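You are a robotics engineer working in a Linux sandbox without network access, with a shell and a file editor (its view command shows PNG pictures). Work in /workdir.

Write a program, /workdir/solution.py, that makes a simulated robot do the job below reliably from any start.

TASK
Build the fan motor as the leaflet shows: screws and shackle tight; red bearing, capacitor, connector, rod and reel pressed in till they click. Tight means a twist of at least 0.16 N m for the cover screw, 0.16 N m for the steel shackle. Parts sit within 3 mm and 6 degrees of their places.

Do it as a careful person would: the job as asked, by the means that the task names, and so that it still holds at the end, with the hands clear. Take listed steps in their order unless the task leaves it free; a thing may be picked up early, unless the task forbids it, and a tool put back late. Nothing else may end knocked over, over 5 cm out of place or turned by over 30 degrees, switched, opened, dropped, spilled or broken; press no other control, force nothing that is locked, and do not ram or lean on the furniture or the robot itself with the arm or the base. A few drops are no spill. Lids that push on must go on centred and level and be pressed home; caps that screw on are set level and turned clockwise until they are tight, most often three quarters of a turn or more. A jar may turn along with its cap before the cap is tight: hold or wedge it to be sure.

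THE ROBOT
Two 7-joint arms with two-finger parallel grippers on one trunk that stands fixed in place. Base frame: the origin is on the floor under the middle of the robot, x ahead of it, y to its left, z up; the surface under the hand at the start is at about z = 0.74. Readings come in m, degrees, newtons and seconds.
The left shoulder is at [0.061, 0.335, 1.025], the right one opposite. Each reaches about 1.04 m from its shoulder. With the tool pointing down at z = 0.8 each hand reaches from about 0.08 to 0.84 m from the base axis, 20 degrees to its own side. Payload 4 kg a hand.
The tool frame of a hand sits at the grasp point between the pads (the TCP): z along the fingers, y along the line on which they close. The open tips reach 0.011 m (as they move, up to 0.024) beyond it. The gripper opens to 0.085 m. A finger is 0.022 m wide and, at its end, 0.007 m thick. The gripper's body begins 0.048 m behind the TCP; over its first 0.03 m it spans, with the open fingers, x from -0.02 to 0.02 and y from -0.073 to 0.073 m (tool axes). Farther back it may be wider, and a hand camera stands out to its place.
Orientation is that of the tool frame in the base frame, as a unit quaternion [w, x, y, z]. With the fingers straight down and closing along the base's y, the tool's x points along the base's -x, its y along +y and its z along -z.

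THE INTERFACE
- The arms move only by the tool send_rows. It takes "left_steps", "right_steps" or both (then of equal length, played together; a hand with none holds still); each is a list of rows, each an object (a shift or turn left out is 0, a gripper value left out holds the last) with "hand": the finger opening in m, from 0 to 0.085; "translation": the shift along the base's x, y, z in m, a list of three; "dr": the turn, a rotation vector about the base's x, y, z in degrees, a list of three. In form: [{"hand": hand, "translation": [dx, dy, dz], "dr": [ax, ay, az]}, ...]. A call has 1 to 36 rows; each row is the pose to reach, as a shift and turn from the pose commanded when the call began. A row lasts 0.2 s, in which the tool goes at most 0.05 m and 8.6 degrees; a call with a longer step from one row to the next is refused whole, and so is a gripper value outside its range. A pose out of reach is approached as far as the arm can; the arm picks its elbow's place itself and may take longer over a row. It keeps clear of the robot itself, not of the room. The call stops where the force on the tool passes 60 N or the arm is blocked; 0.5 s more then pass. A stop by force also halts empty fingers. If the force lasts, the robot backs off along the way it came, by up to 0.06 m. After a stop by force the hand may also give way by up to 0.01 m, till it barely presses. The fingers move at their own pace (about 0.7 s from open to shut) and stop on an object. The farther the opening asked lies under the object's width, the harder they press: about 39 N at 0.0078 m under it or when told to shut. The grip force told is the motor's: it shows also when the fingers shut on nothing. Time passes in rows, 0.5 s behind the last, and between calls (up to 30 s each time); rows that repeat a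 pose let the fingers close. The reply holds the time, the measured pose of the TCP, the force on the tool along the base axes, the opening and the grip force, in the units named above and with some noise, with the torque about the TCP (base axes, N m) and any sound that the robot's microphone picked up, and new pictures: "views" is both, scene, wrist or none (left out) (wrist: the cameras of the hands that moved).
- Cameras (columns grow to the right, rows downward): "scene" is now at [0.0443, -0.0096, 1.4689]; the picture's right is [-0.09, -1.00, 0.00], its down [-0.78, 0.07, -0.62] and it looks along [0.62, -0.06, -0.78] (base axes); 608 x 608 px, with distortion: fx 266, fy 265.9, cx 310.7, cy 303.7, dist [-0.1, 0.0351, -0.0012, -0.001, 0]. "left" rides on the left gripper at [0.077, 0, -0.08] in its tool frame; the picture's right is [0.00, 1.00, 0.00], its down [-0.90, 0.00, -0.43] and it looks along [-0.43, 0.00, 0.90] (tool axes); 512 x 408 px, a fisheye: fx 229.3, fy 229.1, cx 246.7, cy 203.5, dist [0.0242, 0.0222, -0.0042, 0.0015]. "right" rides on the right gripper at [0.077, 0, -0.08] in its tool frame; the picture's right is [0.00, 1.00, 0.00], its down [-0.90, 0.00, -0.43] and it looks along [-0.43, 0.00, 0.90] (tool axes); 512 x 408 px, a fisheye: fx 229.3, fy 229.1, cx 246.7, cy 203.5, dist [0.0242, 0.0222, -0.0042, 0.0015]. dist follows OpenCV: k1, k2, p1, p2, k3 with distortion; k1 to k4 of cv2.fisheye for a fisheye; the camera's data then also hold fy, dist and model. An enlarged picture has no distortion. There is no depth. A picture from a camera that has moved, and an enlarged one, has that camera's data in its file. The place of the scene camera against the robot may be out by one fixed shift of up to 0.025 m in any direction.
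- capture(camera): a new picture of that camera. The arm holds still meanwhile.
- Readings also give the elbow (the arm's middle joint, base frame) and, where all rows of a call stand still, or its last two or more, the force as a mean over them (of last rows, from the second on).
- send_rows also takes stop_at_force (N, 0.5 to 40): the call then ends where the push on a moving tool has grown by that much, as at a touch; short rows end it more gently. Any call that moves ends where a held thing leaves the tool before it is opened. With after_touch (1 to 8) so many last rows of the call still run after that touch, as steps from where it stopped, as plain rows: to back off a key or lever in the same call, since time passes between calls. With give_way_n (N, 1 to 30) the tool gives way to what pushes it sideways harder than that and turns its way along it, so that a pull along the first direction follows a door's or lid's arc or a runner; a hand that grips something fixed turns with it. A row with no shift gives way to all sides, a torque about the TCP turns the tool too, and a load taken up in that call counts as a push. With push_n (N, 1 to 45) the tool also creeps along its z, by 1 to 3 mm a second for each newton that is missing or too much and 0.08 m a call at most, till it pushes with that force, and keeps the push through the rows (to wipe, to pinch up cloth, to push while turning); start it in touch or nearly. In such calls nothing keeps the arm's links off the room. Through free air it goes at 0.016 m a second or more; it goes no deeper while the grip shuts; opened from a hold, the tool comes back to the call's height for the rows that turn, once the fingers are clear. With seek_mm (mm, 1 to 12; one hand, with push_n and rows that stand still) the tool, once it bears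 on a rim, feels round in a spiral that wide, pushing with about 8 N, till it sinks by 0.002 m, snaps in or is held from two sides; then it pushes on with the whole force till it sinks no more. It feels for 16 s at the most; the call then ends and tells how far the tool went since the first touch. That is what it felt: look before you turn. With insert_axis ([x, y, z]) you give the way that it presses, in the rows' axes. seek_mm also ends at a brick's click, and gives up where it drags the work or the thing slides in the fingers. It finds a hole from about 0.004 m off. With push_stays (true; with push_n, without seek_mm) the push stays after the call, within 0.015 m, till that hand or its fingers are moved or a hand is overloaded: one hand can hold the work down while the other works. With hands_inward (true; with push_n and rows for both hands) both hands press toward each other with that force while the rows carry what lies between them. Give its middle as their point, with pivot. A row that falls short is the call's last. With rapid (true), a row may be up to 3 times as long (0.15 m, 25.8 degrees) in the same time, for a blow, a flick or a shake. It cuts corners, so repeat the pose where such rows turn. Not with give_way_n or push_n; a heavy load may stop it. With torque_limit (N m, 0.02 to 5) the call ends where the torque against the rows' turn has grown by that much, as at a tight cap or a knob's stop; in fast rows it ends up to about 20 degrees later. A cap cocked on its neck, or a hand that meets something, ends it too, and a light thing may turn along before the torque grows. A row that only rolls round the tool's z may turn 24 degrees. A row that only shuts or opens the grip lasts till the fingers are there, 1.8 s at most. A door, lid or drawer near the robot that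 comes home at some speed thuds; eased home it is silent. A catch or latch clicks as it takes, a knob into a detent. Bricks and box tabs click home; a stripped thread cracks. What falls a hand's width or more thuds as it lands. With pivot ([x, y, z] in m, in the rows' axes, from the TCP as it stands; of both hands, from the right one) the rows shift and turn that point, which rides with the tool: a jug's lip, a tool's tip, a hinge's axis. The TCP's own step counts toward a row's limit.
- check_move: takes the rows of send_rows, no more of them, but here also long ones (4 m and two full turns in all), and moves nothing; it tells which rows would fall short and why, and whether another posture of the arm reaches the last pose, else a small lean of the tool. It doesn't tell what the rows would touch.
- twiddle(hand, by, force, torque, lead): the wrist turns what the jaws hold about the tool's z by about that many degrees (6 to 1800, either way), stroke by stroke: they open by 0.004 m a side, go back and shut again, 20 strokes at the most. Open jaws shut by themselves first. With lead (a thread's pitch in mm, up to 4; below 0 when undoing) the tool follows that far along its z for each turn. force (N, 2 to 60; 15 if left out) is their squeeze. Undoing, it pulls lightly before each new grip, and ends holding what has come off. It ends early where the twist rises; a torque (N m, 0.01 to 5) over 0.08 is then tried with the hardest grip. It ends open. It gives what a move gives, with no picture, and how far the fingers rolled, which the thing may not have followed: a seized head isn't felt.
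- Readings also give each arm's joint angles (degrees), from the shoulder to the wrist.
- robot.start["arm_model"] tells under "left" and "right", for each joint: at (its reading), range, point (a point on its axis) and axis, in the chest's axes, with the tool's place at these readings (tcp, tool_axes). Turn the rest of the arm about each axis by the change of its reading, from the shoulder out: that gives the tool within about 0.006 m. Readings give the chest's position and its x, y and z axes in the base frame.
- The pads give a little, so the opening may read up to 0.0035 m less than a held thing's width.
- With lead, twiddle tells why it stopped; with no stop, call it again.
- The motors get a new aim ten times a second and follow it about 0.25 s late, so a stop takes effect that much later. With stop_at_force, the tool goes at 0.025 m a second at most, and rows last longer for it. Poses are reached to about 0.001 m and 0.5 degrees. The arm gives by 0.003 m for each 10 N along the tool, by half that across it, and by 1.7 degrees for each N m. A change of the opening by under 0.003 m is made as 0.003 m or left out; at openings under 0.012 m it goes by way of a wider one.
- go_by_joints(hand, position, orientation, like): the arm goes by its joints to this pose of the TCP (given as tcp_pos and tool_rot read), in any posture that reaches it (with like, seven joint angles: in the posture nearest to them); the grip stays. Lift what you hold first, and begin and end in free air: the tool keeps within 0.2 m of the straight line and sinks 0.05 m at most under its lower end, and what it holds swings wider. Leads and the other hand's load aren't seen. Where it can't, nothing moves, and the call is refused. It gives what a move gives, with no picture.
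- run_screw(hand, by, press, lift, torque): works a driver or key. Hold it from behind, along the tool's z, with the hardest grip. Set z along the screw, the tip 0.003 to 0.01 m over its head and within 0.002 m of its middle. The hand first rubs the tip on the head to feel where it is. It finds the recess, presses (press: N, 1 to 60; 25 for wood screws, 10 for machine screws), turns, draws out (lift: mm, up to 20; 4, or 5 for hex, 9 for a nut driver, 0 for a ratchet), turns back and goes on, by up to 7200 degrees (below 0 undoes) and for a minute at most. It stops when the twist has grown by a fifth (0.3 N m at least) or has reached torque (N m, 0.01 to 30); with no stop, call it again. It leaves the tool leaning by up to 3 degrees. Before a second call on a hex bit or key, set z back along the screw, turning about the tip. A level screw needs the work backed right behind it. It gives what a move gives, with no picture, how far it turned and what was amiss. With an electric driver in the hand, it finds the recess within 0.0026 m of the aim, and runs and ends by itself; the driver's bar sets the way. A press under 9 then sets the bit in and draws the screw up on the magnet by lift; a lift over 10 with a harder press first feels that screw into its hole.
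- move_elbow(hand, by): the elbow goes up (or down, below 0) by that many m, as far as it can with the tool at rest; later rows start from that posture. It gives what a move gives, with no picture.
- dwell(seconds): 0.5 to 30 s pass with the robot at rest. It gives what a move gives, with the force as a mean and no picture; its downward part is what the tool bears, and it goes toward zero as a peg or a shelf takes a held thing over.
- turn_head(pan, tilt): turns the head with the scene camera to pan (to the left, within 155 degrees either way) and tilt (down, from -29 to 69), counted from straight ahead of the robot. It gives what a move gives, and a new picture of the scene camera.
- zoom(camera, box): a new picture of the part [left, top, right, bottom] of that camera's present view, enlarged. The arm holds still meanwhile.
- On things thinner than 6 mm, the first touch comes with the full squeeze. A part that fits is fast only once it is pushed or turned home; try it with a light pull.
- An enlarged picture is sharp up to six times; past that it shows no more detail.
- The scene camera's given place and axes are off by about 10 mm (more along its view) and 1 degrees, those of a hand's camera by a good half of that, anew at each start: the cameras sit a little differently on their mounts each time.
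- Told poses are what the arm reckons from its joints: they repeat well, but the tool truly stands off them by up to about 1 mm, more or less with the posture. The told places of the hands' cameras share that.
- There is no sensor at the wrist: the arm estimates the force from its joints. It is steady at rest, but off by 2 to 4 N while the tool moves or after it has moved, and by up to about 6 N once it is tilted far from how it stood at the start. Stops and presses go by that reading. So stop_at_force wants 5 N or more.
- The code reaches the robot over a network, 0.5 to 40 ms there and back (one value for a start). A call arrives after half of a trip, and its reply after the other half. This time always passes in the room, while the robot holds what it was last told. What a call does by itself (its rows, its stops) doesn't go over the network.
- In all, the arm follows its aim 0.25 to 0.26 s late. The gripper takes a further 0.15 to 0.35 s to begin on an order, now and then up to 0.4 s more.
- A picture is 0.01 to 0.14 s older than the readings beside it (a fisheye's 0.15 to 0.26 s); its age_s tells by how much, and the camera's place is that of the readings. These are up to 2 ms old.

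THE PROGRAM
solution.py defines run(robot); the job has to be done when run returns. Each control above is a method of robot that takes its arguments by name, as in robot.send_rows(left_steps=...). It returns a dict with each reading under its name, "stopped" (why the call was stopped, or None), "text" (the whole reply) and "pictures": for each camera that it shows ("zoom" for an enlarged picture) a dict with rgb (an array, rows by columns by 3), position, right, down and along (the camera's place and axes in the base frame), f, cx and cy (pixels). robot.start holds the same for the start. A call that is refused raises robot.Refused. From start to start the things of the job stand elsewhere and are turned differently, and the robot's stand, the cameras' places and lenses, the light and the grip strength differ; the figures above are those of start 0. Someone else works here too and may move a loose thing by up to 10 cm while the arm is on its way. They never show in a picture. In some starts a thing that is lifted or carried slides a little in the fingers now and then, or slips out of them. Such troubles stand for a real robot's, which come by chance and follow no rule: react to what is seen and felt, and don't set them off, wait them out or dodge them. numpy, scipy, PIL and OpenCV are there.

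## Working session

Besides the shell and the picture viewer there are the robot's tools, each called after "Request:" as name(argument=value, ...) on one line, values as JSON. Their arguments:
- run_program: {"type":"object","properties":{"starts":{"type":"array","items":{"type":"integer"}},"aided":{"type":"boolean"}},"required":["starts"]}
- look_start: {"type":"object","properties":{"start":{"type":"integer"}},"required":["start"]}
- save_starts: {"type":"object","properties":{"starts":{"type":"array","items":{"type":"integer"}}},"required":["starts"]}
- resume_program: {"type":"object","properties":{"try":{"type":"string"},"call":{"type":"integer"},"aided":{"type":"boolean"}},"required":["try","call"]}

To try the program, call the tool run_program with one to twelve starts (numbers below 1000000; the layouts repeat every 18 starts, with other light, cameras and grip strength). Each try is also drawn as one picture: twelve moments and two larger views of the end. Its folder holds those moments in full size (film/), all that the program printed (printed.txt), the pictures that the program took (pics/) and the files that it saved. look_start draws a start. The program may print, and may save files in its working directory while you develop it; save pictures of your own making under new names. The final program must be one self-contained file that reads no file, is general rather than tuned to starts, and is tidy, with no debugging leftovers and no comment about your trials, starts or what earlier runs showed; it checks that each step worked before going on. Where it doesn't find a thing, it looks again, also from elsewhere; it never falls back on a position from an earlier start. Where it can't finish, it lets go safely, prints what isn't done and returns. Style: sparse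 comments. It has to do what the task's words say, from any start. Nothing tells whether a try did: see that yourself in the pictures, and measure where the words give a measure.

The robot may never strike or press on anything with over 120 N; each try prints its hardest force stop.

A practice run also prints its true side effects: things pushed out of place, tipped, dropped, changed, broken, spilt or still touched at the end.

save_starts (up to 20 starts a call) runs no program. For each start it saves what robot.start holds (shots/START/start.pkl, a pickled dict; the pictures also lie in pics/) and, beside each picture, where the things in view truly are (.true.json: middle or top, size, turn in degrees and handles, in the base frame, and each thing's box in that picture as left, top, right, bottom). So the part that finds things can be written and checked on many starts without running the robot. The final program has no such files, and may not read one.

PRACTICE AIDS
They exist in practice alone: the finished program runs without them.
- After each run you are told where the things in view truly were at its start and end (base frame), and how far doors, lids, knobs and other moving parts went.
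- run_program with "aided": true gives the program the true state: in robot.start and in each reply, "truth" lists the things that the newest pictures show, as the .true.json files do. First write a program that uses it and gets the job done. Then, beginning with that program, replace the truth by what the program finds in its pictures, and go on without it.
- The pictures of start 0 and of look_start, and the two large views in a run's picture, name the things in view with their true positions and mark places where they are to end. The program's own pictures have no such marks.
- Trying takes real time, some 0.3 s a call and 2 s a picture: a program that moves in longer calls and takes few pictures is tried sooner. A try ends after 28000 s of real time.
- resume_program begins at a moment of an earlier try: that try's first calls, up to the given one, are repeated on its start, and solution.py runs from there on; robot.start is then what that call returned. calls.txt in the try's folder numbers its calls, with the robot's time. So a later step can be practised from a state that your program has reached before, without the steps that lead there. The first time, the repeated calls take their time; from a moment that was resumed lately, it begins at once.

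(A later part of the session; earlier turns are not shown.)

```bash
cd /workdir; cat dev/build.py dev/devlog.py dev/resume.py dev/show.py; ls runs/031_start3 | head -30; cut -c1-220 runs/031_start3/log.txt
```

```text
import glob,sys,re,base64,zlib
mode=sys.argv[1] if len(sys.argv)>1 else 'dev'
parts=[open(f).read() for f in sorted(glob.glob('/workdir/src/*.py'))]
s='\n\n'.join(parts); extras=sys.argv[2:]
if mode=='final':
    s=''.join(l for l in s.splitlines(True) if not l.rstrip().endswith('#dev'))
else:
    s+='\n\n'+open('/workdir/dev/devlog.py').read()
    if mode=='resume':
        s+='\n_SAVED=%r\n'%base64.b64encode(zlib.compress(open(f'/workdir/runs/{extras[0]}/s{int(extras[1]):04d}.pkl','rb').read()))+open('/workdir/dev/resume.py').read(); extras=extras[2:]
    for extra in extras: s+='\n\n'+open(extra).read()
open('/workdir/solution.py','w').write(s); compile(s,'solution.py','exec'); print(len(s.splitlines()),'lines')
import pickle, time, traceback, os
_T0=time.time(); _STATE={'t':0,'n':0,'calls':0,'truth':[]}
np.set_printoptions(precision=1,suppress=True,linewidth=250)
_NAMES={'green connector':'connector','steel shackle':'shackle','top motor cover':'cover','rotor ring':'ring','white bracket':'bracket','cross screwdriver':'driver','yellow capacitor':'capacitor','short down rod':'rod','brown canopy':'canopy','copper stator':'stator','blue bearing':'blue bearing','cover screw':'screw','red bearing':'red bearing','brass spacer':'spacer','rubber reel':'reel'}
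def log(*a):
    with open('log.txt','a') as f: print(f"{_STATE['t']:.0f}s c{_STATE['calls']} k{_STATE['n']}",*[f'{x:.2f}' if isinstance(x,(float,np.floating)) else x for x in a],file=f)
def log_call(arm,name,arguments,reply):
    _STATE['t']=reply.get('t',_STATE['t']); _STATE['calls']+=1
    T=reply.get('truth')
    if T:
        T=T if isinstance(T,list) else T.get('things',[]); names={t['name'] for t in T}
        old=[t for t in _STATE['truth'] if t['name'] not in names or t['name']=='cover screw' and all(norm(np.array(t['centre'])-u['centre'])>.012 for u in T if u['name']==t['name'])]
        _STATE['truth']=list(T)+old[:30]
    for l in reply['text'].splitlines():
        if l.startswith('heard'): log('   ',l)
    if name=='check_move' and 'every row is in reach' not in reply['text']: log('    check',arm.side,reply['text'][:200].replace('\n',' '))
    if reply.get('stopped') and not {'stop_at_force','torque_limit','seek_mm'}&set(arguments): log('    STOP',reply['stopped'])
def told(job,name,pose=None,host=None):
    pose=pose or job.places.get(name)
    if pose is None: return ('none',)
    S=SHAPES[name]; c=pose((S.low+S.high)/2); T=[t for t in _STATE['truth'] if _NAMES.get(t['name'])==name.rstrip(' 123')]
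    out=[c,'t%.0f'%pose.tilt]
    if T:
        t=min(T,key=lambda t:norm(np.array(t['centre'])*1000-c)); out+=['err',c-np.array(t['centre'])*1000,'T t%s y%s z%.0f'%(t['tilt'],t['yaw'],t['foot_top_z'][0]*1000)]
    return out
def _plain(x):
    if isinstance(x,Pose): return ('P',x.p,x.R)
    if isinstance(x,dict): return {k:_plain(v) for k,v in x.items()}
    if isinstance(x,(list,tuple)): return [_plain(v) for v in x]
    return x
def keep(tag,view,items,**k):
    _STATE['n']+=1
    d=dict(tag=tag,jpg=cv2.imencode('.png',view.rgb)[1],camera=view.camera,f=view.f,centre=view.centre,tint=view.tint,hand=view.hand.astype(np.float32),blockers=view.blockers.astype(np.float32),items=items,**k)
    pickle.dump(_plain(d),open(f"k{_STATE['n']:03d}.pkl",'wb'))
def checkpoint(job,what):
    d=dict(places=job.places,floor=job.bench.backdrop,table=(job.bench.table.corner,),board0=job.bench.table.heights[600,850],
        job={k:v for k,v in vars(job).items() if k not in('arms','bench','finder','places','views')},state=_STATE,
        arms=[{k:(tuple(v) if k=='load' and v else {a:(np.zeros(b.shape[:2]+(0,)) if a=='rgb' else b) for a,b in v.items()} if k=='lens' else v) for k,v in vars(a).items() if k not in('robot','readings')} for a in job.arms],
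        readings={k:v for k,v in job.arms[0].readings.items() if k.startswith(('left','right'))})
    pickle.dump(_plain(d),open(f"s{_STATE['calls']:04d}.pkl",'wb')); log('==',what)
_log_call=log_call
def log_call(arm,name,arguments,reply):
    _log_call(arm,name,arguments,reply)
    if name not in('zoom','check_move','capture'):
        with open('trace.txt','a') as f: print(_STATE['calls'],name[:5],arm.side[0],arm.pose.p.round(1),(arm.pose.R[:,2]*10).round(),(arm.read('elbow')*1000).round(),arm.read('joint angles').round(),arm.read('wrist_force'),round(arm.width,1),file=f)
def _unplain(x):
    if isinstance(x,(tuple,list)) and len(x)==3 and isinstance(x[0],str) and x[0]=='P': return Pose(x[1],x[2])
    if isinstance(x,dict): return {k:_unplain(v) for k,v in x.items()}
    if isinstance(x,list): return [_unplain(v) for v in x]
    return x
def restore(job,d,robot=None):
    d=_unplain(d); readings=dict(d['readings']); job.arms=[]
    for a in d['arms']:
        arm=Arm.__new__(Arm); vars(arm).update(a,robot=robot,readings=readings); arm.load=arm.load and Load(*arm.load); job.arms.append(arm)
    vars(job).update(d['job']); job.bench=Bench(d['places']['board']); job.bench.places.update(d['places']); job.bench.backdrop=d['floor']
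    job.views=[]; job.finder,job.places=Finder(job.bench),job.bench.places
    return d
if '_SAVED' in globals():
    import base64,zlib
    _mount=Job.mount; Job.mount=lambda self,step: step.name in self.mounted or _mount(self,step)
    _tighten=Job.tighten_screws; Job.tighten_screws=lambda self: not self.untight or _tighten(self)
    def _init(self,robot): self._robot=robot
    def _begin(self):
        robot=vars(self).pop('_robot'); _STATE.update(restore(self,pickle.loads(zlib.decompress(base64.b64decode(_SAVED))),robot)['state'])
    Job.__init__=_init; Job.begin=_begin
import sys; sys.path.insert(0,'/workdir/dev')
from tools import *
def unplain(x):
    if isinstance(x,(tuple,list)) and len(x)==3 and isinstance(x[0],str) and x[0]=='P': return Pose(x[1],x[2])
    if isinstance(x,dict): return {k:unplain(v) for k,v in x.items()}
    if isinstance(x,list): return [unplain(v) for v in x]
    return x
def folder(run): return sorted(glob.glob(f'/workdir/runs/*{run}' if 'start' in run else f'/workdir/runs/{run}*'))[-1]
def K(run,n):
    e=unplain(pickle.load(open(f'{folder(run)}/k{int(n):03d}.pkl','rb'))); v=View.__new__(View)
    v.rgb=cv2.imdecode(e['jpg'],1); v.camera=v.told=e['camera']; v.f=e['f']; v.centre=e['centre']; v.tint=e['tint']; v.hand=e['hand'].astype(float); v.blockers=e['blockers'].astype(float); v.size=np.array(v.rgb.shape[1::-1]); v.slopes={}; v.votes=None
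    e['v']=v; return e
if __name__=='__main__':
    cols,size=int(sys.argv[1]),int(sys.argv[2]); ims=[]
    for a in sys.argv[3:]:
        if 'start' in a: run=a; continue
        for n in (range(int(a.split('-')[0]),int(a.split('-')[1])+1) if '-' in a else [a]):
            e=K(run,n); ims.append(overlay(e['v'],[(SHAPES[m],q) for m,q in e['items']],size/max(e['v'].size),f"{run.split('start')[1]}:{n} {e['tag']}"))
    mont(ims,cols=cols,size=size)
def bench_of(e):
    B=Bench(e['places']['board']); B.places.update(e['places']); B.backdrop=e.get('floor',B.backdrop); return B
def tags(run,a=1,b=999):
    return [(n,pickle.load(open(f,'rb'))['tag']) for n in range(a,b+1) for f in glob.glob(f'{folder(run)}/k{n:03d}.pkl')]
calls.txt
film
film.png
k001.pkl
k002.pkl
k003.pkl
k004.pkl
k005.pkl
k006.pkl
k007.pkl
k008.pkl
k009.pkl
k010.pkl
k011.pkl
k012.pkl
k013.pkl
k014.pkl
k015.pkl
k016.pkl
k017.pkl
k018.pkl
k019.pkl
k020.pkl
k021.pkl
k022.pkl
k023.pkl
k024.pkl
k025.pkl
k026.pkl
k027.pkl
41s c28 k0 calibrated left [433.9 -89.5 752. ] 0.30 1.21
78s c55 k0 calibrated right [433.2 -90.2 752.1] -0.14 1.16
88s c60 k0 leaflet [254.5 -42.4 -13.3] 19.09 0.15
119s c101 k21 found cover 1.03 [ 520.3 -364.9  769.6] t0 err [-1.7  0.1  0.6] T t0 y-90.0 z752
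119s c101 k21 found stator 0.57 [553.8  90.4 799.4] t2 err [-0.2  0.4 -2.6] T t0 y-90.0 z754
119s c101 k21 found canopy 0.75 [566.6 314.7 788.8] t11 err [-0.4 -0.3 -0.2] T t12 y169.0 z738
119s c101 k21 found ring 1.03 [403.8 211.  759.1] t0 err [-0.2  1.   0.1] T t0 y-90.0 z752
119s c101 k21 found bracket 0.96 [384.5  60.2 761.4] t0 err [ 0.5  0.2 -1.6] T t0 y-90.0 z754
119s c101 k21 found rod 0.46 [ 583.7 -210.2  821.3] t0 err [-0.3  4.8  0.3] T t0 y-90.0 z752
119s c101 k21 found driver 0.52 [ 336.3 -364.2  764.3] t87 err [-0.7  0.8 -2.7] T t0 y-90.0 z752
119s c101 k21 found capacitor 0.82 [ 485.7 -233.3  760.6] t90 err [-1.3 -0.3  0.6] T t90 y24.0 z752
119s c101 k21 found connector 0.61 [ 298.3 -179.3  753.9] t68 err [-0.7 -1.3 -0.1] T t67 y-180.0 z740
119s c101 k21 found red bearing 0.83 [583.6 -23.7 757.1] t0 err [-0.4  1.3  0.1] T t0 y-90.0 z752
119s c101 k21 found blue bearing 0.94 [583.9 -88.8 757.6] t0 err [-0.1  1.2  0.6] T t0 y-90.0 z752
119s c101 k21 found spacer 0.68 [ 413.8 -231.2  756.1] t0 err [-0.2 -0.2  0.1] T t0 y-7.0 z752
119s c101 k21 found reel 0.66 [ 393.3 -390.3  768.8] t90 err [-0.7 -0.3 -0.2] T t0 y-90.0 z752
119s c101 k21 found shackle 0.75 [ 393.1 -445.2  776.9] t0 err [-0.9 -0.2 -0.1] T t0 y-90.0 z752
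119s c101 k21 found screw 1 0.68 [ 393.8 -299.9  760.1] t0 err [-0.2  0.1  0.1] T t0 y-90.0 z752
119s c101 k21 found screw 2 0.45 [ 612.9 -128.2  755.8] t80 err [-1.1  1.8  0.8] T t78 y41.0 z748
119s c101 k21 found screw 3 0.39 [ 518.2 -489.8  743.8] t80 err [-0.8  1.2  0.8] T t78 y-170.0 z736
119s c101 k21 == fitting the red bearing
158s c107 k21 study red bearing True [583.6 -23.7 757.1] t0 err [-0.4  1.3  0.1] T t0 y-90.0 z752
158s c109 k23 plan red bearing left True 32 [ 0.  0. -1.] [ 0.  0. -1.] [433.5 -89.9 756.1]
163s c111 k23   recheck red bearing 1.03 [-0.  -0.6  0. ]
174s c117 k24   grip red bearing 31.90 32 [583.8 -24.4 778.3] [ 0. -0. -1.] [583.6 -24.3 757.1] t0 err [-0.4  0.7  0.1] T t0 y-90.0 z752
174s c118 k24   held [-0.5 -0.1 21.2] [-0.2 -0.1 20.8] 0.16 1.70
175s c119 k25     STOP stopped in row 4 (left hand): the held thing left the tool; the commanded pose is now the measured one
175s c119 k25 TROUBLE fitting the red bearing the left arm stopped: stopped in row 4 (left hand): the held thing left the tool; the commanded pose is now the measured one
176s c120 k25 == fitting the red bearing
181s c126 k25 study red bearing True [582.6 -24.9 757.1] t0 err [-0.4  1.1  0.1] T t0 y-90.0 z752
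181s c128 k27 plan red bearing left True 32 [-0.  0. -1.] [ 0.  0. -1.] [433.5 -89.9 756.1]
184s c130 k27   recheck red bearing 1.03 [-0.1 -0.2  0. ]
196s c137 k28   grip red bearing 31.90 32 [582.3 -24.3 778.3] [-0.  0. -1.] [582.4 -25.1 757.1] t0 err [-0.6 -0.1  0.1] T t0 y-90.0 z752
196s c138 k28   held [ 0.3 -0.1 21.2] [ 0.6 -0.  20.8] 0.21 1.73
200s c141 k29   motor [ 0.3  0.6 -0. ] 0.35 1.00
200s c142 k30   host base [-0.4  0.   0. ] 0.43 0.21
200s c143 k31   gauge 0.31 [-0.4 -0.1  0.2] [ 0.  -0.1 -0. ] 1.53 31.90
200s c143 k32   in hand [432.9 -89.3 784.3] t0 err [-1.1  0.7  0.3] T t0 y-88.0 z779
204s c145 k32   settled [-0.1  0.2  8. ] [-0.1  0.3  0.1] [433.1 -89.1 769. ] t0 err [-0.9  0.9  0. ] T t0 y-88.0 z764
205s c146 k32   lowered 7 [0.3 0.1 2.2] 1.55 4.60 [ 0.9 -0.1  2.1]
217s c154 k32   on top [ 0.  -0.3  1.6]
220s c155 k32     heard: snap
220s c155 k32   pressed [ 0.1 -0.2  0.3] [-6.4  7.5 24.8] 1
221s c156 k32     off [ 0.  -0.5 -7.1]
224s c159 k32 verify red bearing [ 0.3 -0.5  0.2] 0.16 0.14 0.22 1.60 [433.7 -89.7 761.3] t0 err [-0.3  0.3  0.3] T t0 y-88.0 z756
224s c159 k33 == fitting the ring
230s c165 k33 study ring True [403.8 210.3 759.2] t0 err [-0.2  0.3  0.2] T t0 y-90.0 z752
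230s c167 k35 plan ring left True 12.70 [-0.  0. -1.] [ 0. -0. -1.] [433.4 -89.2 774.1]
234s c169 k35   recheck ring 0.82 [-0.1  0.5  0. ]
238s c172 k36 TROUBLE fitting the ring the fingers met something on the way to the ring
239s c173 k36 == fitting the ring
245s c179 k36 study ring False [403.7 210.8 759.2] t0 err [-37.3  34.8   0.2] T t0 y-91.0 z752
249s c184 k40 sought ring 0 0.36 True 1.01 [441.5 177.5 759.1] t0 err [0.5 1.5 0.1] T t0 y-91.0 z752
253s c189 k40 study ring True [441.1 177.  758.9] t0 err [ 0.1  1.  -0.1] T t0 y-91.0 z752
253s c191 k42 plan ring left True 12.70 [ 0.  0. -1.] [ 0. -0. -1.] [433.4 -89.2 774.1]
256s c193 k42   recheck ring 0.87 [ 0.4  0.1 -0. ]
267s c199 k43   grip ring 13.20 12.70 [475.  235.3 780.3] [-0.  0. -1.] [441.5 177.1 758.9] t0 err [-0.5  0.1 -0.1] T t0 y-91.0 z752
267s c200 k43   held [ 0.4 66.8 21.5] [ 0.4 66.9 21.6] 0.29 0.80
270s c203 k44   motor [ 0.6 -0.2 -1. ] -0.39 0.67
270s c204 k45   gauge 6.94 [-0.6  3.6  9.4] [ 0.4 -0.4 -0. ] 0.58 13.60
270s c204 k46   in hand [372.6 -58.8 797.4] t1 err [-2.4 -2.8 -6.6] T t3 y-91.0 z791
279s c208 k46   settled [ 0.   0.4 10. ] [-0.2  0.  -0. ] [434.  -89.2 790.3] t0 err [-2.  -3.2 -5.7] T t3 y-92.0 z784
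281s c209 k46   lowered 7 [ 0.2 -0.7 -1.6] -2 1.60 [ 0.9 -2.5 -1. ]
283s c212 k46 verify ring [1.1 2.2 0.3] 1.63 -1.38 0.87 0.54 [435.  -87.3 780.4] t2 err [-1.  -0.3 -4.6] T t3 y-91.0 z773
283s c212 k47 == fitting the stator
289s c218 k47 study stator True [553.6  90.4 801.9] t0 err [-0.4  0.4 -0.1] T t0 y-90.0 z754
289s c220 k49 plan stator left True 14.80 [ 0. -0. -1.] [-0. -0. -1.] [434.  -89.4 756.5]
293s c223 k49   recheck stator 0.82 [0.2 0.3 0. ]
305s c230 k50   grip stator 14.70 14.80 [553.9  90.3 844.6] [ 0.  0. -1.] [553.8  90.7 801.9] t0 err [-0.2  0.7 -0.1] T t0 y-90.0 z754
305s c231 k50   held [-0.1 -0.2 63.9] [-0.1 -0.2 63.7] 0.10 0.78
309s c234 k51   motor [0.7 0.8 0.9] 0.71 0.66
309s c235 k52   gauge 0.36 [-0.  -0.1 -0. ] [-0.1  0.5 -0. ] 0.54 14.70
309s c235 k53   in hand [387.8 -61.4 852.1] t0 err [-0.2  0.6  0.1] T t0 y-92.0 z805
318s c239 k53   settled [ 0.2 -0.1 18.9] [-0.3  0.  -0.1] [434.9 -89.  823.5] t0 err [-0.1  1.   0.5] T t0 y-92.0 z775
319s c240 k53   lowered 7 [ 0.4  0.  11.6] 11.50 13.00 [ -1.2  -0.9 -10.3]
326s c243 k53   settled [-0.2  0.4 11.8] [ 0.1 -0.2  0. ] [434.7 -88.2 816.4] t0 err [-0.3  0.8  0.4] T t0 y-92.0 z768
327s c244 k53   lowered 7 [-0.6  0.3 -0. ] -2 1.60 [-0.9 -1.1 -8.5]
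330s c247 k53 verify stator [-0.4  0.1  0.3] 0.02 -0.08 0.17 0.87 [434.3 -88.6 804.8] t0 err [ 0.3  0.4 -0.2] T t0 y-92.0 z757
330s c247 k54 == fitting the spacer
342s c254 k54 study spacer True [ 413.5 -231.2  756.1] t0 err [-0.5 -0.2  0.1] T t0 y-7.0 z752
342s c256 k56 plan spacer right True 22.80 [-0.  0. -1.] [ 0. -0. -1.] [434.7 -88.6 791.8]
345s c258 k56   recheck spacer 1.07 [-0.6  0.2  0. ]
357s c265 k57   grip spacer 22.90 22.80 [ 413.1 -231.8  777.9] [-0.  0. -1.] [ 412.9 -231.   756.1] t0 err [-1.1  0.   0.1] T t0 y-7.0 z752
357s c266 k57   held [ 0.2 -0.3 21.8] [ 0.9 -0.3 20.9] 1.50 1.26
362s c269 k58   motor [-1.3 -1.7 -0. ] -0.55 0.84
362s c270 k59   host stator [0.2 0.8 0. ] 150.21 0.39
362s c271 k60   gauge 0.47 [ 0.1  0.4 -0.1] [ 0.3  0.9 -0. ] 0.78 22.90
362s c271 k61   in hand [435.  -89.2 873.8] t1 err [-1.  -0.2 -0.2] T t1 y-17.0 z869
370s c275 k61   settled [ 0.2 -0.2 62.6] [-0.2  0.2 -0.1] [433.8 -89.8 858.4] t0 err [-1.2 -0.8  0.4] T t0 y-18.0 z854
373s c276 k61   lowered 7 [0.6 0.6 0.1] -2 1.60 [0.5 0.4 4.6]
376s c279 k61 verify spacer [0.5 0.4 0.1] 0.21 357.17 0.24 1.00 [434.1 -89.1 795.9] t0 err [-0.9 -0.1 -0.1] T t0 y-18.0 z792
376s c279 k62 == fitting the blue bearing
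381s c285 k62 study blue bearing True [583.  -90.3 757.6] t0 err [-1.  -0.3  0.6] T t0 y-90.0 z752
381s c287 k64 plan blue bearing right True 35 [-0. -0. -1.] [-0. -0. -1.] [433.6 -89.5 799.8]
385s c289 k64   recheck blue bearing 1.04 [0.1 0.3 0. ]
397s c296 k65   grip blue bearing 34.80 35 [582.4 -90.1 777.1] [ 0.  0. -1.] [583.1 -90.1 757.6] t0 err [-0.9 -1.1 -0.4] T t0 y-90.0 z752
397s c297 k65   held [ 0.6 -0.4 19.4] [ 0.9 -0.4 19. ] 0.52 1.77
401s c300 k66   motor [0.3 0.2 0.2] 0.00 0.83
401s c301 k67   host stator [-0.2 -0.2  0. ] 150.21 0.14
401s c302 k68   gauge 0.19 [ 0.1  0.2 -0.1] [-0.   0.2 -0. ] 1.42 34.80
401s c302 k69   in hand [433.5 -89.7 875.3] t0 err [-0.5  0.3  0.3] T t1 y-89.0 z869
410s c306 k69   settled [-0.   0.5 54.9] [ 0.2 -0.1  0.1] [433.7 -89.  860.4] t0 err [-1.3 -0.   0.4] T t1 y-89.0 z855
413s c307 k69   lowered 7 [-0.1  0.8 -0.3] -2 1.60 [0.6 0.2 1.8]
415s c310 k69 verify blue bearing [0.2 0.5 0.2] 0.35 1.28 0.22 1.34 [433.9 -89.  805.7] t0 err [-1.1  0.   0.7] T t0 y-89.0 z800
415s c310 k70 == fitting the cover
422s c316 k70 study cover True [ 520.7 -365.3  769.6] t0 err [-1.3 -0.3  0.6] T t0 y-90.0 z752
422s c318 k72 plan cover right True 48.20 [-0. -0. -1.] [ 0. -0. -1.] [433.7 -90.2 781.1]
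425s c320 k72   recheck cover 0.96 [0.  0.6 0. ]
436s c326 k73   grip cover 46.40 48.20 [ 528.3 -364.3  798.1] [ 0.  0. -1.] [ 531.5 -370.9  769.6] t0 err [10.5 -6.9  0.6] T t0 y-90.0 z752
436s c327 k73   held [-0.3 -0.1 30.8] [-0.3 -0.1 30.8] 0.38 0.93
440s c330 k74   motor [-0.5 -0.5 -0.1] 0.15 0.67
440s c331 k75   gauge 0.08 [-0.   0.  -0.1] [ 0.1 -0.  -0. ] 0.75 46.40
440s c331 k76   in hand [ 363.3 -116.2  887.3] t0 err [10.3 -6.2  0.3] T t1 y-89.0 z869
450s c335 k76   settled [ 0.5 -0.  13.4] [-0.   0.   0.3] [437.3 -96.9 811.9] t0 err [10.3 -5.9 -0.1] T t0 y-89.0 z793
452s c336 k76   lowered 7 [-0.2 -0.   3.9] 4 5.50 [ 0.2  0.2 -2.4]
458s c339 k76   settled [-0.3 -0.1  4.2] [-0.   0.   0.3] [436.5 -97.  802.7] t0 err [10.5 -6.   0.7] T t0 y-89.0 z784
460s c340 k76   lowered 7 [0.5 0.4 0.5] -2 1.60 [-0.1  0.1 -2. ]
462s c343 k76 verify cover [0.4 0.5 0. ] 0.34 0.22 0.27 0.96 [437.3 -96.3 798.6] t0 err [10.3 -6.3  0.6] T t0 y-89.0 z781
462s c343 k77 == fitting the screw 1
468s c349 k77 study screw 1 True [ 393.5 -300.8  760.1] t0 err [-0.5 -0.8  0.1] T t0 y-90.0 z752
468s c351 k79 plan screw 1 right True 9.00 [-0. -0. -1.] [ 0. -0. -1.] [348.2 -91.2 778. ]
475s c354 k79   recheck screw 1 0.59 [-0.3  0.5  0. ]
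483s c359 k80   grip screw 1 8.80 9.00 [ 393.1 -300.1  786.5] [ 0.  0. -1.] [ 393.2 -300.2  760.1] t0 err [-0.8 -0.2  0.1] T t0 y-90.0 z752
483s c360 k80   held [ 0.1 -0.1 24.5] [ 0.1 -0.1 24.5] 0.33 0.41
487s c363 k81   motor [0.3 0.2 0.1] 0.31 1.00
487s c364 k82   host cover [0.5 0.1 0. ] 120.67 0.17
487s c365 k83   gauge 0.34 [-0.2  0.2 -0.2] [-0.4 -0.9  0. ] 0.50 8.80
487s c365 k84   in hand [348.3 -90.9 818. ] t1 err [-0.7  0.1 -0. ] T t1 y-86.0 z810
493s c368 k84   settled [-0.   0.   9.9] [-0.   0.2  0.2] [348.9 -91.4 796.1] t0 err [-1.1 -0.4  0.1] T t1 y-85.0 z788
494s c369 k84   lowered 7 [0.3 0.3 3.1] 2.95 4.55 [0.  0.2 2.5]
497s c372 k84 verify screw 1 [-0.5  1.1  0. ] 0.00 -0.52 0.42 0.58 [348.5 -90.4 786.2] t0 err [-0.5 -0.4  0.2] T t0 y-88.0 z778
497s c372 k85 == fitting the screw 2
504s c378 k85 study screw 2 True [ 612.6 -130.1  755.8] t80 err [-1.4 -0.1  0.8] T t78 y41.0 z748
504s c380 k87 plan screw 2 right False 9.00 [ 0. -0. -1.] [-0. -0. -1.] [ 473.8 -310.7  754.3]
510s c382 k87   recheck screw 2 0.52 [ 0.7 -0.3 -0. ]
521s c388 k88   touch -0.15 0.22 [ 0.7 -0.6  2.3]
522s c390 k88   recheck screw 2 0.55 [ 0.3  0.5 -0. ]
530s c394 k89   grip screw 2 8.80 9.00 [ 613.5 -135.2  776.5] [ 0.  0. -1.] [ 613.2 -129.9  755.8] t80 err [-0.8  0.1 -0.2] T t80 y33.0 z749
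530s c395 k89   held [ 2.6  0.4 20.4] [ 2.5  0.4 20.4] 79.22 0.30
536s c399 k90   gauge 0.37 [-0.1 -0.3  0. ] [ 0.1  2.6 -0.5] 0.44 8.80
536s c399 k91   in hand [ 465.9 -310.7  781. ] t82 err [-1.1  0.3 -0. ] T t80 y-56.0 z774
540s c402 k91   put [-0.  -0.1 -0.2]
542s c404 k91 == fitting the screw 2
548s c410 k91 study screw 2 True [ 466.3 -311.6  755.8] t80 err [-0.7 -0.6  0.8] T t78 y-51.0 z748
552s c413 k93 plan screw 2 left True 9.00 [ 0.7 -0.  -0.7] [-0.3 -0.5 -0.8] [475.6 -16.3 778.1]
561s c417 k93   recheck screw 2 0.56 [-0.1  0.5 -0. ]
572s c423 k94   touch -0.14 0.44 [-0.9  0.8 -0.2]
573s c425 k94   recheck screw 2 0.56 [ 0.4  1.  -0. ]
581s c429 k95   grip screw 2 8.80 9.00 [ 451.2 -310.3  778.1] [ 0.7  0.  -0.7] [ 466.7 -310.4  755.8] t80 err [-0.3 -0.4 -0.2] T t77 y-47.0 z748
581s c430 k95   held [-5.8  0.9 25.1] [-6.   0.9 25. ] 79.37 0.34
594s c438 k96   motor [0.4 0.5 0.2] 0.81 0.41
594s c439 k97   host cover [ 0.1 -0.8  0. ] 121.49 0.21
594s c440 k98   gauge 0.27 [ 0.3 -0.1 -0. ] [-0.1  1.1  0.1] 0.33 8.80
594s c440 k99   in hand [475.9 -15.7 816.8] t0 err [ 0.9 -0.7  0.8] T t3 y47.0 z808
602s c444 k99   settled [-0.3 -0.1 10. ] [-0.1 -0.1 -0. ] [474.7 -16.1 796.3] t0 err [ 0.7 -0.1  0.3] T t3 y48.0 z788
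603s c445 k99   lowered 7 [ 0.  -0.1  7. ] 2.30 3.90 [1.3 0.4 1.2]
604s c446 k99   lowered 11 [ 0.2 -0.2  6.8] 2.30 3.90 [-0.5  2.7  9.4]
607s c447 k99   seek t: 607.4 stopped in row 4 (left hand): it sank and bears again, or is held from two sides; the commanded pose is now the measured one
607s c447 k99   lowered None [1.5 0.  1.8] 2.30 3.90 [1.1 0.2 0.6]
611s c450 k99 verify screw 2 [ 1.  -0.3  0. ] 0.00 -2.90 0.37 0.50 [476.  -16.3 786.4] t0 err [-0.  -0.3  0.4] T t0 y47.0 z778
611s c450 k100 == fitting the screw 3
622s c458 k100 study screw 3 True [ 518.3 -490.6  743.8] t80 err [-0.7  0.4  0.8] T t78 y-170.0 z736
622s c460 k102 plan screw 3 right False 9.00 [-0. -0. -1.] [ 0. -0. -1.] [449.9 145.3 754.3]
630s c464 k102   recheck screw 3 0.47 [ 0.3 -0.4 -0. ]
641s c470 k103   touch -0.13 0.25 [0.7 0.7 1.6]
642s c472 k103   recheck screw 3 0.49 [-0.4  0.3 -0. ]
647s c475 k104   grip screw 3 8.80 9.00 [ 512.4 -501.8  764.5] [-0. -0. -1.] [ 518.1 -490.7  743.8] t80 err [-0.9 -0.7 -0.2] T t80 y-178.0 z737
647s c476 k104   held [10.5 -0.3 20.4] [10.5 -0.3 20.3] 79.75 0.31
656s c481 k105   gauge 0.57 [ 0.1 -0.4  0.2] [ 0.   8.6 -0. ] 0.22 8.80
656s c481 k106   in hand [453.9 138.5 780.4] t88 err [-0.1 -0.5 -0.6] T t79 y-115.0 z774
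660s c484 k106   put [ 0.9  0.8 -0.5]
663s c486 k106 == fitting the screw 3
678s c494 k106 study screw 3 True [455.2 140.8 755.8] t80 err [0.2 0.8 0.8] T t78 y-109.0 z748
682s c497 k108 plan screw 3 right True 9.00 [-0.4  0.7 -0.6] [-0.2  0.4 -0.9] [ 478.8 -163.2  778.3]
692s c503 k108   recheck screw 3 0.56 [-1.7 -0.7 -0. ]
703s c509 k109   touch -0.21 0.38 [ 2.8 -4.4  4.7]
704s c511 k109   recheck screw 3 0.49 [ 0.2 -0.3 -0. ]
708s c513 k110   grip screw 3 8.80 9.00 [463.6 125.5 775.3] [-0.4  0.7 -0.6] [454.3 140.2 755.8] t80 err [-0.7  0.2 -0.2] T t79 y-126.0 z749
708s c514 k110   held [-6.5 -1.2 24.1] [-6.8 -1.2 24.1] 79.09 0.35
721s c523 k111   motor [-0.7  1.5 -0.3] -1.03 0.50
721s c524 k112   host cover [-0.1  0.1 -0. ] 120.46 0.27
721s c525 k113   gauge 2.22 [-5.1  2.1  5.5] [ 1.6  2.6 -0.8] 0.51 8.80
721s c525 k114   in hand [ 473.6 -157.8  815.1] t3 err [-4.4  6.2 -3.9] T t3 y97.0 z810
721s c525 k114 TROUBLE fitting the screw 3 the fingers are in the way of the screw 3
726s c529 k114   gauge 0.41 [-0.2 -0.3  0. ] [ 1.8 -0.2 -0.8] 0.48 8.80
726s c529 k115   in hand [ 464.2 -311.7  784.2] t4 err [-3.8  6.3 -3.8] T t3 y97.0 z779
729s c532 k115   put [ 0.3 -0.1 -3.3]
731s c534 k115 == fitting the screw 3
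737s c541 k115 study screw 3 True [ 468.5 -316.9  760.1] t0 err [-0.5  0.1  0.1] T t0 y100.0 z752
737s c543 k117 plan screw 3 right True 9.00 [ 0.  0. -1.] [-0.  0. -1.] [ 476.7 -162.4  778. ]
745s c546 k117   recheck screw 3 0.73 [-0.4 -0.   0. ]
755s c552 k118   grip screw 3 8.80 9.00 [ 468.  -317.   786.8] [-0.  0. -1.] [ 468.1 -316.9  760.1] t0 err [-0.9  0.1  0.1] T t0 y101.0 z752
755s c553 k118   held [ 0.5 -0.1 24.8] [ 0.5 -0.1 24.7] 0.98 0.56
759s c556 k119   motor [ 0.4 -1.  -0. ] -0.17 0.45
759s c557 k120   host cover [-0.2  0.3 -0. ] 120.29 0.15
759s c558 k121   gauge 0.64 [ 0.7  0.3 -0.2] [-0.7 -0.4 -0. ] 0.51 8.80
759s c558 k122   in hand [ 476.6 -162.8  817.6] t1 err [-0.4  0.2  0.6] T t1 y52.0 z809
767s c562 k122   settled [-0.  -0.2  9.8] [-0.1 -0.3  0.2] [ 476.8 -163.4  795.9] t0 err [-0.2 -0.4  0.9] T t2 y52.0 z787
769s c563 k122   lowered 7 [-0.5 -0.2  3.6] 2.95 4.55 [ 0.8 -0.1  1.6]
771s c566 k122 verify screw 3 [-0.3  0.8  0. ] 0.00 -4.74 0.33 0.12 [ 476.3 -162.3  786. ] t0 err [ 1.3  1.7 -2. ] T t35 y52.0 z778
771s c566 k123 TROUBLE fitting the screw 3 the screw 3 does not sit in its place
772s c567 k123 == fitting the screw 3
778s c572 k123 study screw 3 True [ 474.  -163.7  787.3] t34 err [-1.   0.3 -0.7] T t35 y52.0 z778
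778s c574 k125 plan screw 3 right True 9.00 [ 0.2  0.4 -0.9] [-0.2  0.2 -0.9] [ 476.7 -163.2  778. ]
782s c577 k125   recheck screw 3 0.57 [ 0.   0.6 -0. ]
793s c583 k126   touch -3.87 0.15 [-0.7 -0.4  1.4]
794s c585 k126   recheck screw 3 0.38 [-0.   0.4  0. ]
802s c589 k127   grip screw 3 9.20 9.00 [ 477.2 -173.8  812. ] [ 0.1  0.4 -0.9] [ 474.2 -163.1  787.3] t34 err [-0.8 -0.1 -0.7] T t41 y54.0 z778
802s c590 k127   held [-7.9 -0.6 24.8] [-7.7 -0.5 24.8] 37.40 0.42
807s c594 k128   motor [-0.6  1.2 -0. ] 0.43 0.45
807s c595 k129   host cover [-0.   0.2 -0. ] 120.71 0.21
807s c596 k130   gauge 0.69 [-1.4  0.7  1.8] [-0.4  2.8  0. ] 0.50 9.20
807s c596 k131   in hand [ 474.1 -162.5  815.2] t3 err [-2.9  2.5 -1.8] T t4 y16.0 z808
815s c600 k131   settled [ 0.5 -0.2 10.3] [ 0.3 -0.1  0.1] [ 477.1 -161.5  796.4] t0 err [-2.9  2.5 -0.6] T t2 y16.0 z789
816s c601 k131   lowered 7 [ 0.5 -0.4  6.3] 3.23 4.83 [ 2.1 -1.4  2. ]
817s c602 k131   lowered 11 [ 0.7 -0.3  6.1] 3.23 4.83 [ 1.3 -1.8  7.3]
834s c603 k131   seek t: 834.1 None
834s c603 k131   lowered None [ 0.2  2.5 -0.3] 3.23 4.83 [3.  0.8 8.2]
838s c606 k131 verify screw 3 [-0.  -0.7 -0. ] 0.00 -3.59 0.26 0.19 [ 476.5 -162.1  786. ] t0 err [ 0.5 -1.1  0. ] T t30 y42.0 z776
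838s c606 k132 TROUBLE fitting the screw 3 the screw 3 does not sit in its place
839s c607 k132 == fitting the screw 3
844s c613 k132 study screw 3 True [ 475.1 -161.3  786.2] t30 err [-0.9 -0.3  0.2] T t30 y42.0 z776
844s c613 k134 TROUBLE fitting the screw 3 no grasp takes the screw 3 to its place
847s c614 k134 == fitting the screw 3
853s c621 k134 study screw 3 True [ 473.4 -161.5  786. ] t0 err [-2.6 -0.5  0. ] T t30 y42.0 z776
853s c623 k136 plan screw 3 right True 9.00 [-0.3  0.4 -0.9] [-0.1  0.5 -0.9] [ 476.5 -161.4  778. ]
866s c630 k136   recheck screw 3 0.51 [-1.   0.5  0. ]
874s c635 k137   touch 0.49 0.37 [ 1.  -2.2  1. ]
875s c637 k137   recheck screw 3 0.37 [-0.  -0.4  0. ]
883s c641 k138   grip screw 3 0.00 9.00 [ 479.  -169.4  816.2] [-0.3  0.4 -0.9] [ 472.4 -161.4  786. ] t0 err [-3.6 -0.4  1. ] T t33 y50.0 z775
883s c641 k138 TROUBLE fitting the screw 3 the fingers did not close on the screw 3
884s c642 k138     STOP stopped in row 3 (right hand): the held thing left the tool; the commanded pose is now the measured one
885s c643 k138 == fitting the screw 3
891s c650 k138 study screw 3 True [ 475.2 -161.3  786. ] t32 err [-0.8 -0.3 -0. ] T t32 y48.0 z775
891s c650 k140 TROUBLE fitting the screw 3 no grasp takes the screw 3 to its place
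895s c651 k140 == fitting the screw 3
898s c656 k140 study screw 3 True [ 474.9 -161.   786.5] t31 err [-1.1 -0.   0.5] T t32 y48.0 z775
898s c656 k142 TROUBLE fitting the screw 3 no grasp takes the screw 3 to its place
902s c657 k142 == fitting the screw 3
905s c662 k142 study screw 3 True [ 474.9 -161.   786.5] t31 err [-1.1 -0.   0.5] T t32 y48.0 z775
905s c662 k144 TROUBLE fitting the screw 3 no grasp takes the screw 3 to its place
```

```bash
cd /workdir; tail -n +144 runs/031_start3/log.txt | tail -n 6 | cut -c1-200; for s in 2 7; do echo "=== $s"; grep -v "recheck\|found\|motor\| host\|lowered\|settled" runs/031_start$s/log.txt | cut -c1-190 | awk '/fitting the cover/{p=1} p||/TROUBLE|STOP/' | head -48; done
```

```text
895s c651 k140 == fitting the screw 3
898s c656 k140 study screw 3 True [ 474.9 -161.   786.5] t31 err [-1.1 -0.   0.5] T t32 y48.0 z775
898s c656 k142 TROUBLE fitting the screw 3 no grasp takes the screw 3 to its place
902s c657 k142 == fitting the screw 3
905s c662 k142 study screw 3 True [ 474.9 -161.   786.5] t31 err [-1.1 -0.   0.5] T t32 y48.0 z775
905s c662 k144 TROUBLE fitting the screw 3 no grasp takes the screw 3 to its place
=== 2
263s c193 k40     STOP stopped in row 4 (left hand): the held thing left the tool; the commanded pose is now the measured one
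263s c193 k40 TROUBLE fitting the stator the left arm stopped: stopped in row 4 (left hand): the held thing left the tool; the commanded pose is now the measured one
391s c297 k67 == fitting the cover
398s c304 k67 study cover True [ 521.1 -215.1  770.5] t0 err [-0.9 -0.1  1.5] T t0 y-90.0 z752
398s c306 k69 plan cover right True 48.20 [-0.  0. -1.] [-0. -0. -1.] [432.9  59.5 781.4]
415s c315 k70   grip cover 48.10 48.20 [ 527.7 -215.3  800.3] [-0.  0. -1.] [ 531.3 -221.1  770.5] t0 err [10.3 -6.1  1.5] T t0 y-90.0 z752
415s c316 k70   held [ 0.7 -0.6 32.2] [ 0.7 -0.6 32.4] 0.16 0.94
420s c320 k72   gauge 0.66 [-0.9  0.3  1.1] [ 0.3 -0.1  0.1] 0.54 47.50
420s c320 k73   in hand [368.7  15.6 886.5] t0 err [ 9.7 -5.4  0.5] T t1 y-85.0 z867
441s c332 k73 verify cover [0.  0.8 0.2] 0.15 0.29 0.31 0.69 [437.4  53.3 799. ] t0 err [ 9.4 -5.7  1. ] T t0 y-85.0 z781
441s c332 k74 == fitting the screw 1
447s c338 k74 study screw 1 True [ 418.4 -174.1  756.8] t80 err [ 0.4 -1.1  1.8] T t78 y125.0 z748
447s c338 k76 TROUBLE fitting the screw 1 no grasp takes the screw 1 to its place
451s c339 k76 == fitting the screw 1
455s c344 k76 study screw 1 True [ 418.1 -174.3  756.8] t80 err [ 0.1 -1.3  1.8] T t78 y125.0 z748
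455s c344 k78 TROUBLE fitting the screw 1 no grasp takes the screw 1 to its place
459s c345 k78 == fitting the screw 1
462s c350 k78 study screw 1 True [ 418.  -173.9  756.8] t80 err [-0.  -0.9  1.8] T t78 y125.0 z748
462s c350 k80 TROUBLE fitting the screw 1 no grasp takes the screw 1 to its place
466s c351 k80 == fitting the screw 1
470s c356 k80 study screw 1 True [ 417.1 -174.2  756.8] t80 err [-0.9 -1.2  1.8] T t78 y125.0 z748
470s c356 k82 TROUBLE fitting the screw 1 no grasp takes the screw 1 to its place
474s c357 k82 == fitting the screw 1
477s c362 k82 study screw 1 True [ 417.3 -174.   756.8] t80 err [-0.7 -1.   1.8] T t78 y125.0 z748
477s c362 k84 TROUBLE fitting the screw 1 no grasp takes the screw 1 to its place
482s c363 k84 == fitting the screw 1
485s c368 k84 study screw 1 True [ 417.6 -173.9  756.8] t80 err [-0.4 -0.9  1.8] T t78 y125.0 z748
485s c368 k86 TROUBLE fitting the screw 1 no grasp takes the screw 1 to its place
489s c369 k86 == fitting the screw 1
493s c374 k86 study screw 1 True [ 418.3 -173.9  756.8] t80 err [ 0.3 -0.9  1.8] T t78 y125.0 z748
493s c374 k88 TROUBLE fitting the screw 1 no grasp takes the screw 1 to its place
497s c375 k88 == fitting the screw 1
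500s c380 k88 study screw 1 True [ 417.3 -173.9  756.8] t80 err [-0.7 -0.9  1.8] T t78 y125.0 z748
500s c380 k90 TROUBLE fitting the screw 1 no grasp takes the screw 1 to its place
504s c381 k90 == fitting the screw 1
508s c386 k90 study screw 1 True [ 418.3 -173.9  756.8] t80 err [ 0.3 -0.9  1.8] T t78 y125.0 z748
508s c386 k92 TROUBLE fitting the screw 1 no grasp takes the screw 1 to its place
=== 7
361s c265 k59 == fitting the cover
367s c271 k59 study cover True [ 523.3 -264.4  770.2] t0 err [1.3 0.6 1.2] T t0 y-90.0 z752
367s c273 k61 plan cover right True 48.20 [ 0. -0. -1.] [ 0. -0. -1.] [435.5   9.2 781.2]
379s c280 k62   grip cover 47.90 48.20 [ 531.2 -265.1  799.9] [ 0.  0. -1.] [ 534.4 -270.5  770.2] t0 err [12.4 -4.5  1.2] T t0 y-90.0 z752
379s c281 k62   held [-0.6  0.4 32. ] [-0.6  0.4 31.9] 0.12 0.96
384s c285 k64   gauge 0.26 [ 0.3  0.  -0.2] [-0.1  0.1 -0.1] 0.75 47.90
384s c285 k65   in hand [373.  -35.7 886.9] t0 err [12.  -5.7  0.9] T t0 y-90.0 z869
403s c296 k65 verify cover [-0.3  0.8  0.3] 0.06 -0.07 0.33 0.93 [439.5   4.4 799.4] t0 err [12.5 -5.6  1.4] T t0 y-90.0 z781
403s c296 k66 == fitting the screw 1
409s c302 k66 study screw 1 True [ 396.3 -199.4  760.4] t0 err [2.3 0.6 0.4] T t0 y-90.0 z752
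409s c304 k68 plan screw 1 right True 9.00 [-0. -0. -1.] [ 0. -0. -1.] [351.2   9.7 778.6]
426s c313 k69   grip screw 1 8.70 9.00 [ 395.3 -199.8  787.5] [ 0. -0. -1.] [ 395.2 -199.8  760.4] t0 err [1.2 0.2 0.4] T t0 y-90.0 z752
426s c314 k69   held [-0.2  0.1 25.3] [-0.1  0.1 25.1] 0.66 0.49
430s c319 k72   gauge 0.17 [ 0.1 -0.1 -0.3] [ 0.4 -0.3 -0. ] 0.58 8.70
430s c319 k73   in hand [351.2   9.7 817.6] t0 err [ 1.2 -0.3  0.6] T t1 y-106.0 z809
442s c327 k73 verify screw 1 [-0.6  0.2  0. ] 0.00 -0.04 0.21 0.59 [350.6  10.3 787.3] t0 err [1.6 1.3 1.3] T t0 y-94.0 z778
442s c327 k74 == fitting the screw 2
447s c332 k74 study screw 2 True [ 395.6 -234.4  760.4] t0 err [1.6 0.6 0.4] T t0 y-90.0 z752
447s c334 k76 plan screw 2 right True 9.00 [-0. -0. -1.] [-0. -0. -1.] [478.7  83.5 779.2]
461s c342 k77   grip screw 2 8.70 9.00 [ 395.8 -234.2  787.8] [-0.  0. -1.] [ 395.3 -234.6  760.4] t0 err [ 1.3 -0.6  0.4] T t1 y-90.0 z752
461s c343 k77   held [-0.7 -0.1 25.6] [-0.7 -0.1 25.5] 0.78 0.45
466s c348 k80   gauge 0.42 [-0.3  0.3 -0.1] [ 0.5  0.4 -0. ] 0.59 8.70
466s c348 k81   in hand [479.3  83.7 818.7] t1 err [ 1.3 -0.3  0.7] T t1 y-56.0 z810
477s c356 k81 verify screw 2 [ 0.  -0.3  0. ] 0.00 2.63 0.09 0.61 [477.8  83.6 787. ] t0 err [1.8 0.6 1. ] T t0 y-75.0 z778
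477s c356 k82 == fitting the screw 3
527s c431 k118 sought screw 3 1 0.36 True 0.40 [ 297.  -359.5  744. ] t80 err [1.  0.5 1. ] T t78 y157.0 z736
563s c436 k118 study screw 3 True [ 297.  -359.3  744. ] t80 err [1.  0.7 1. ] T t78 y157.0 z736
563s c436 k120 TROUBLE fitting the screw 3 no grasp takes the screw 3 to its place
566s c437 k120 == fitting the screw 3
570s c442 k120 study screw 3 True [ 296.6 -359.6  744. ] t80 err [0.6 0.4 1. ] T t78 y157.0 z736
570s c442 k122 TROUBLE fitting the screw 3 no grasp takes the screw 3 to its place
573s c443 k122 == fitting the screw 3
576s c448 k122 study screw 3 True [ 296.8 -359.6  744.1] t80 err [0.8 0.4 1.1] T t78 y157.0 z736
576s c448 k124 TROUBLE fitting the screw 3 no grasp takes the screw 3 to its place
580s c449 k124 == fitting the screw 3
583s c454 k124 study screw 3 True [ 296.8 -359.6  744. ] t80 err [0.8 0.4 1. ] T t78 y157.0 z736
583s c454 k126 TROUBLE fitting the screw 3 no grasp takes the screw 3 to its place
586s c455 k126 == fitting the screw 3
590s c460 k126 study screw 3 True [ 296.8 -360.   744. ] t80 err [ 0.8 -0.   1. ] T t78 y157.0 z736
590s c460 k128 TROUBLE fitting the screw 3 no grasp takes the screw 3 to its place
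593s c461 k128 == fitting the screw 3
597s c466 k128 study screw 3 True [ 296.9 -359.9  744. ] t80 err [0.9 0.1 1. ] T t78 y157.0 z736
597s c466 k130 TROUBLE fitting the screw 3 no grasp takes the screw 3 to its place
600s c467 k130 == fitting the screw 3
604s c472 k130 study screw 3 True [ 296.7 -359.7  744. ] t80 err [0.7 0.3 1. ] T t78 y157.0 z736
604s c472 k132 TROUBLE fitting the screw 3 no grasp takes the screw 3 to its place
606s c473 k132 == fitting the screw 3
610s c478 k132 study screw 3 True [ 296.9 -359.5  744. ] t80 err [0.9 0.5 1. ] T t78 y157.0 z736
```

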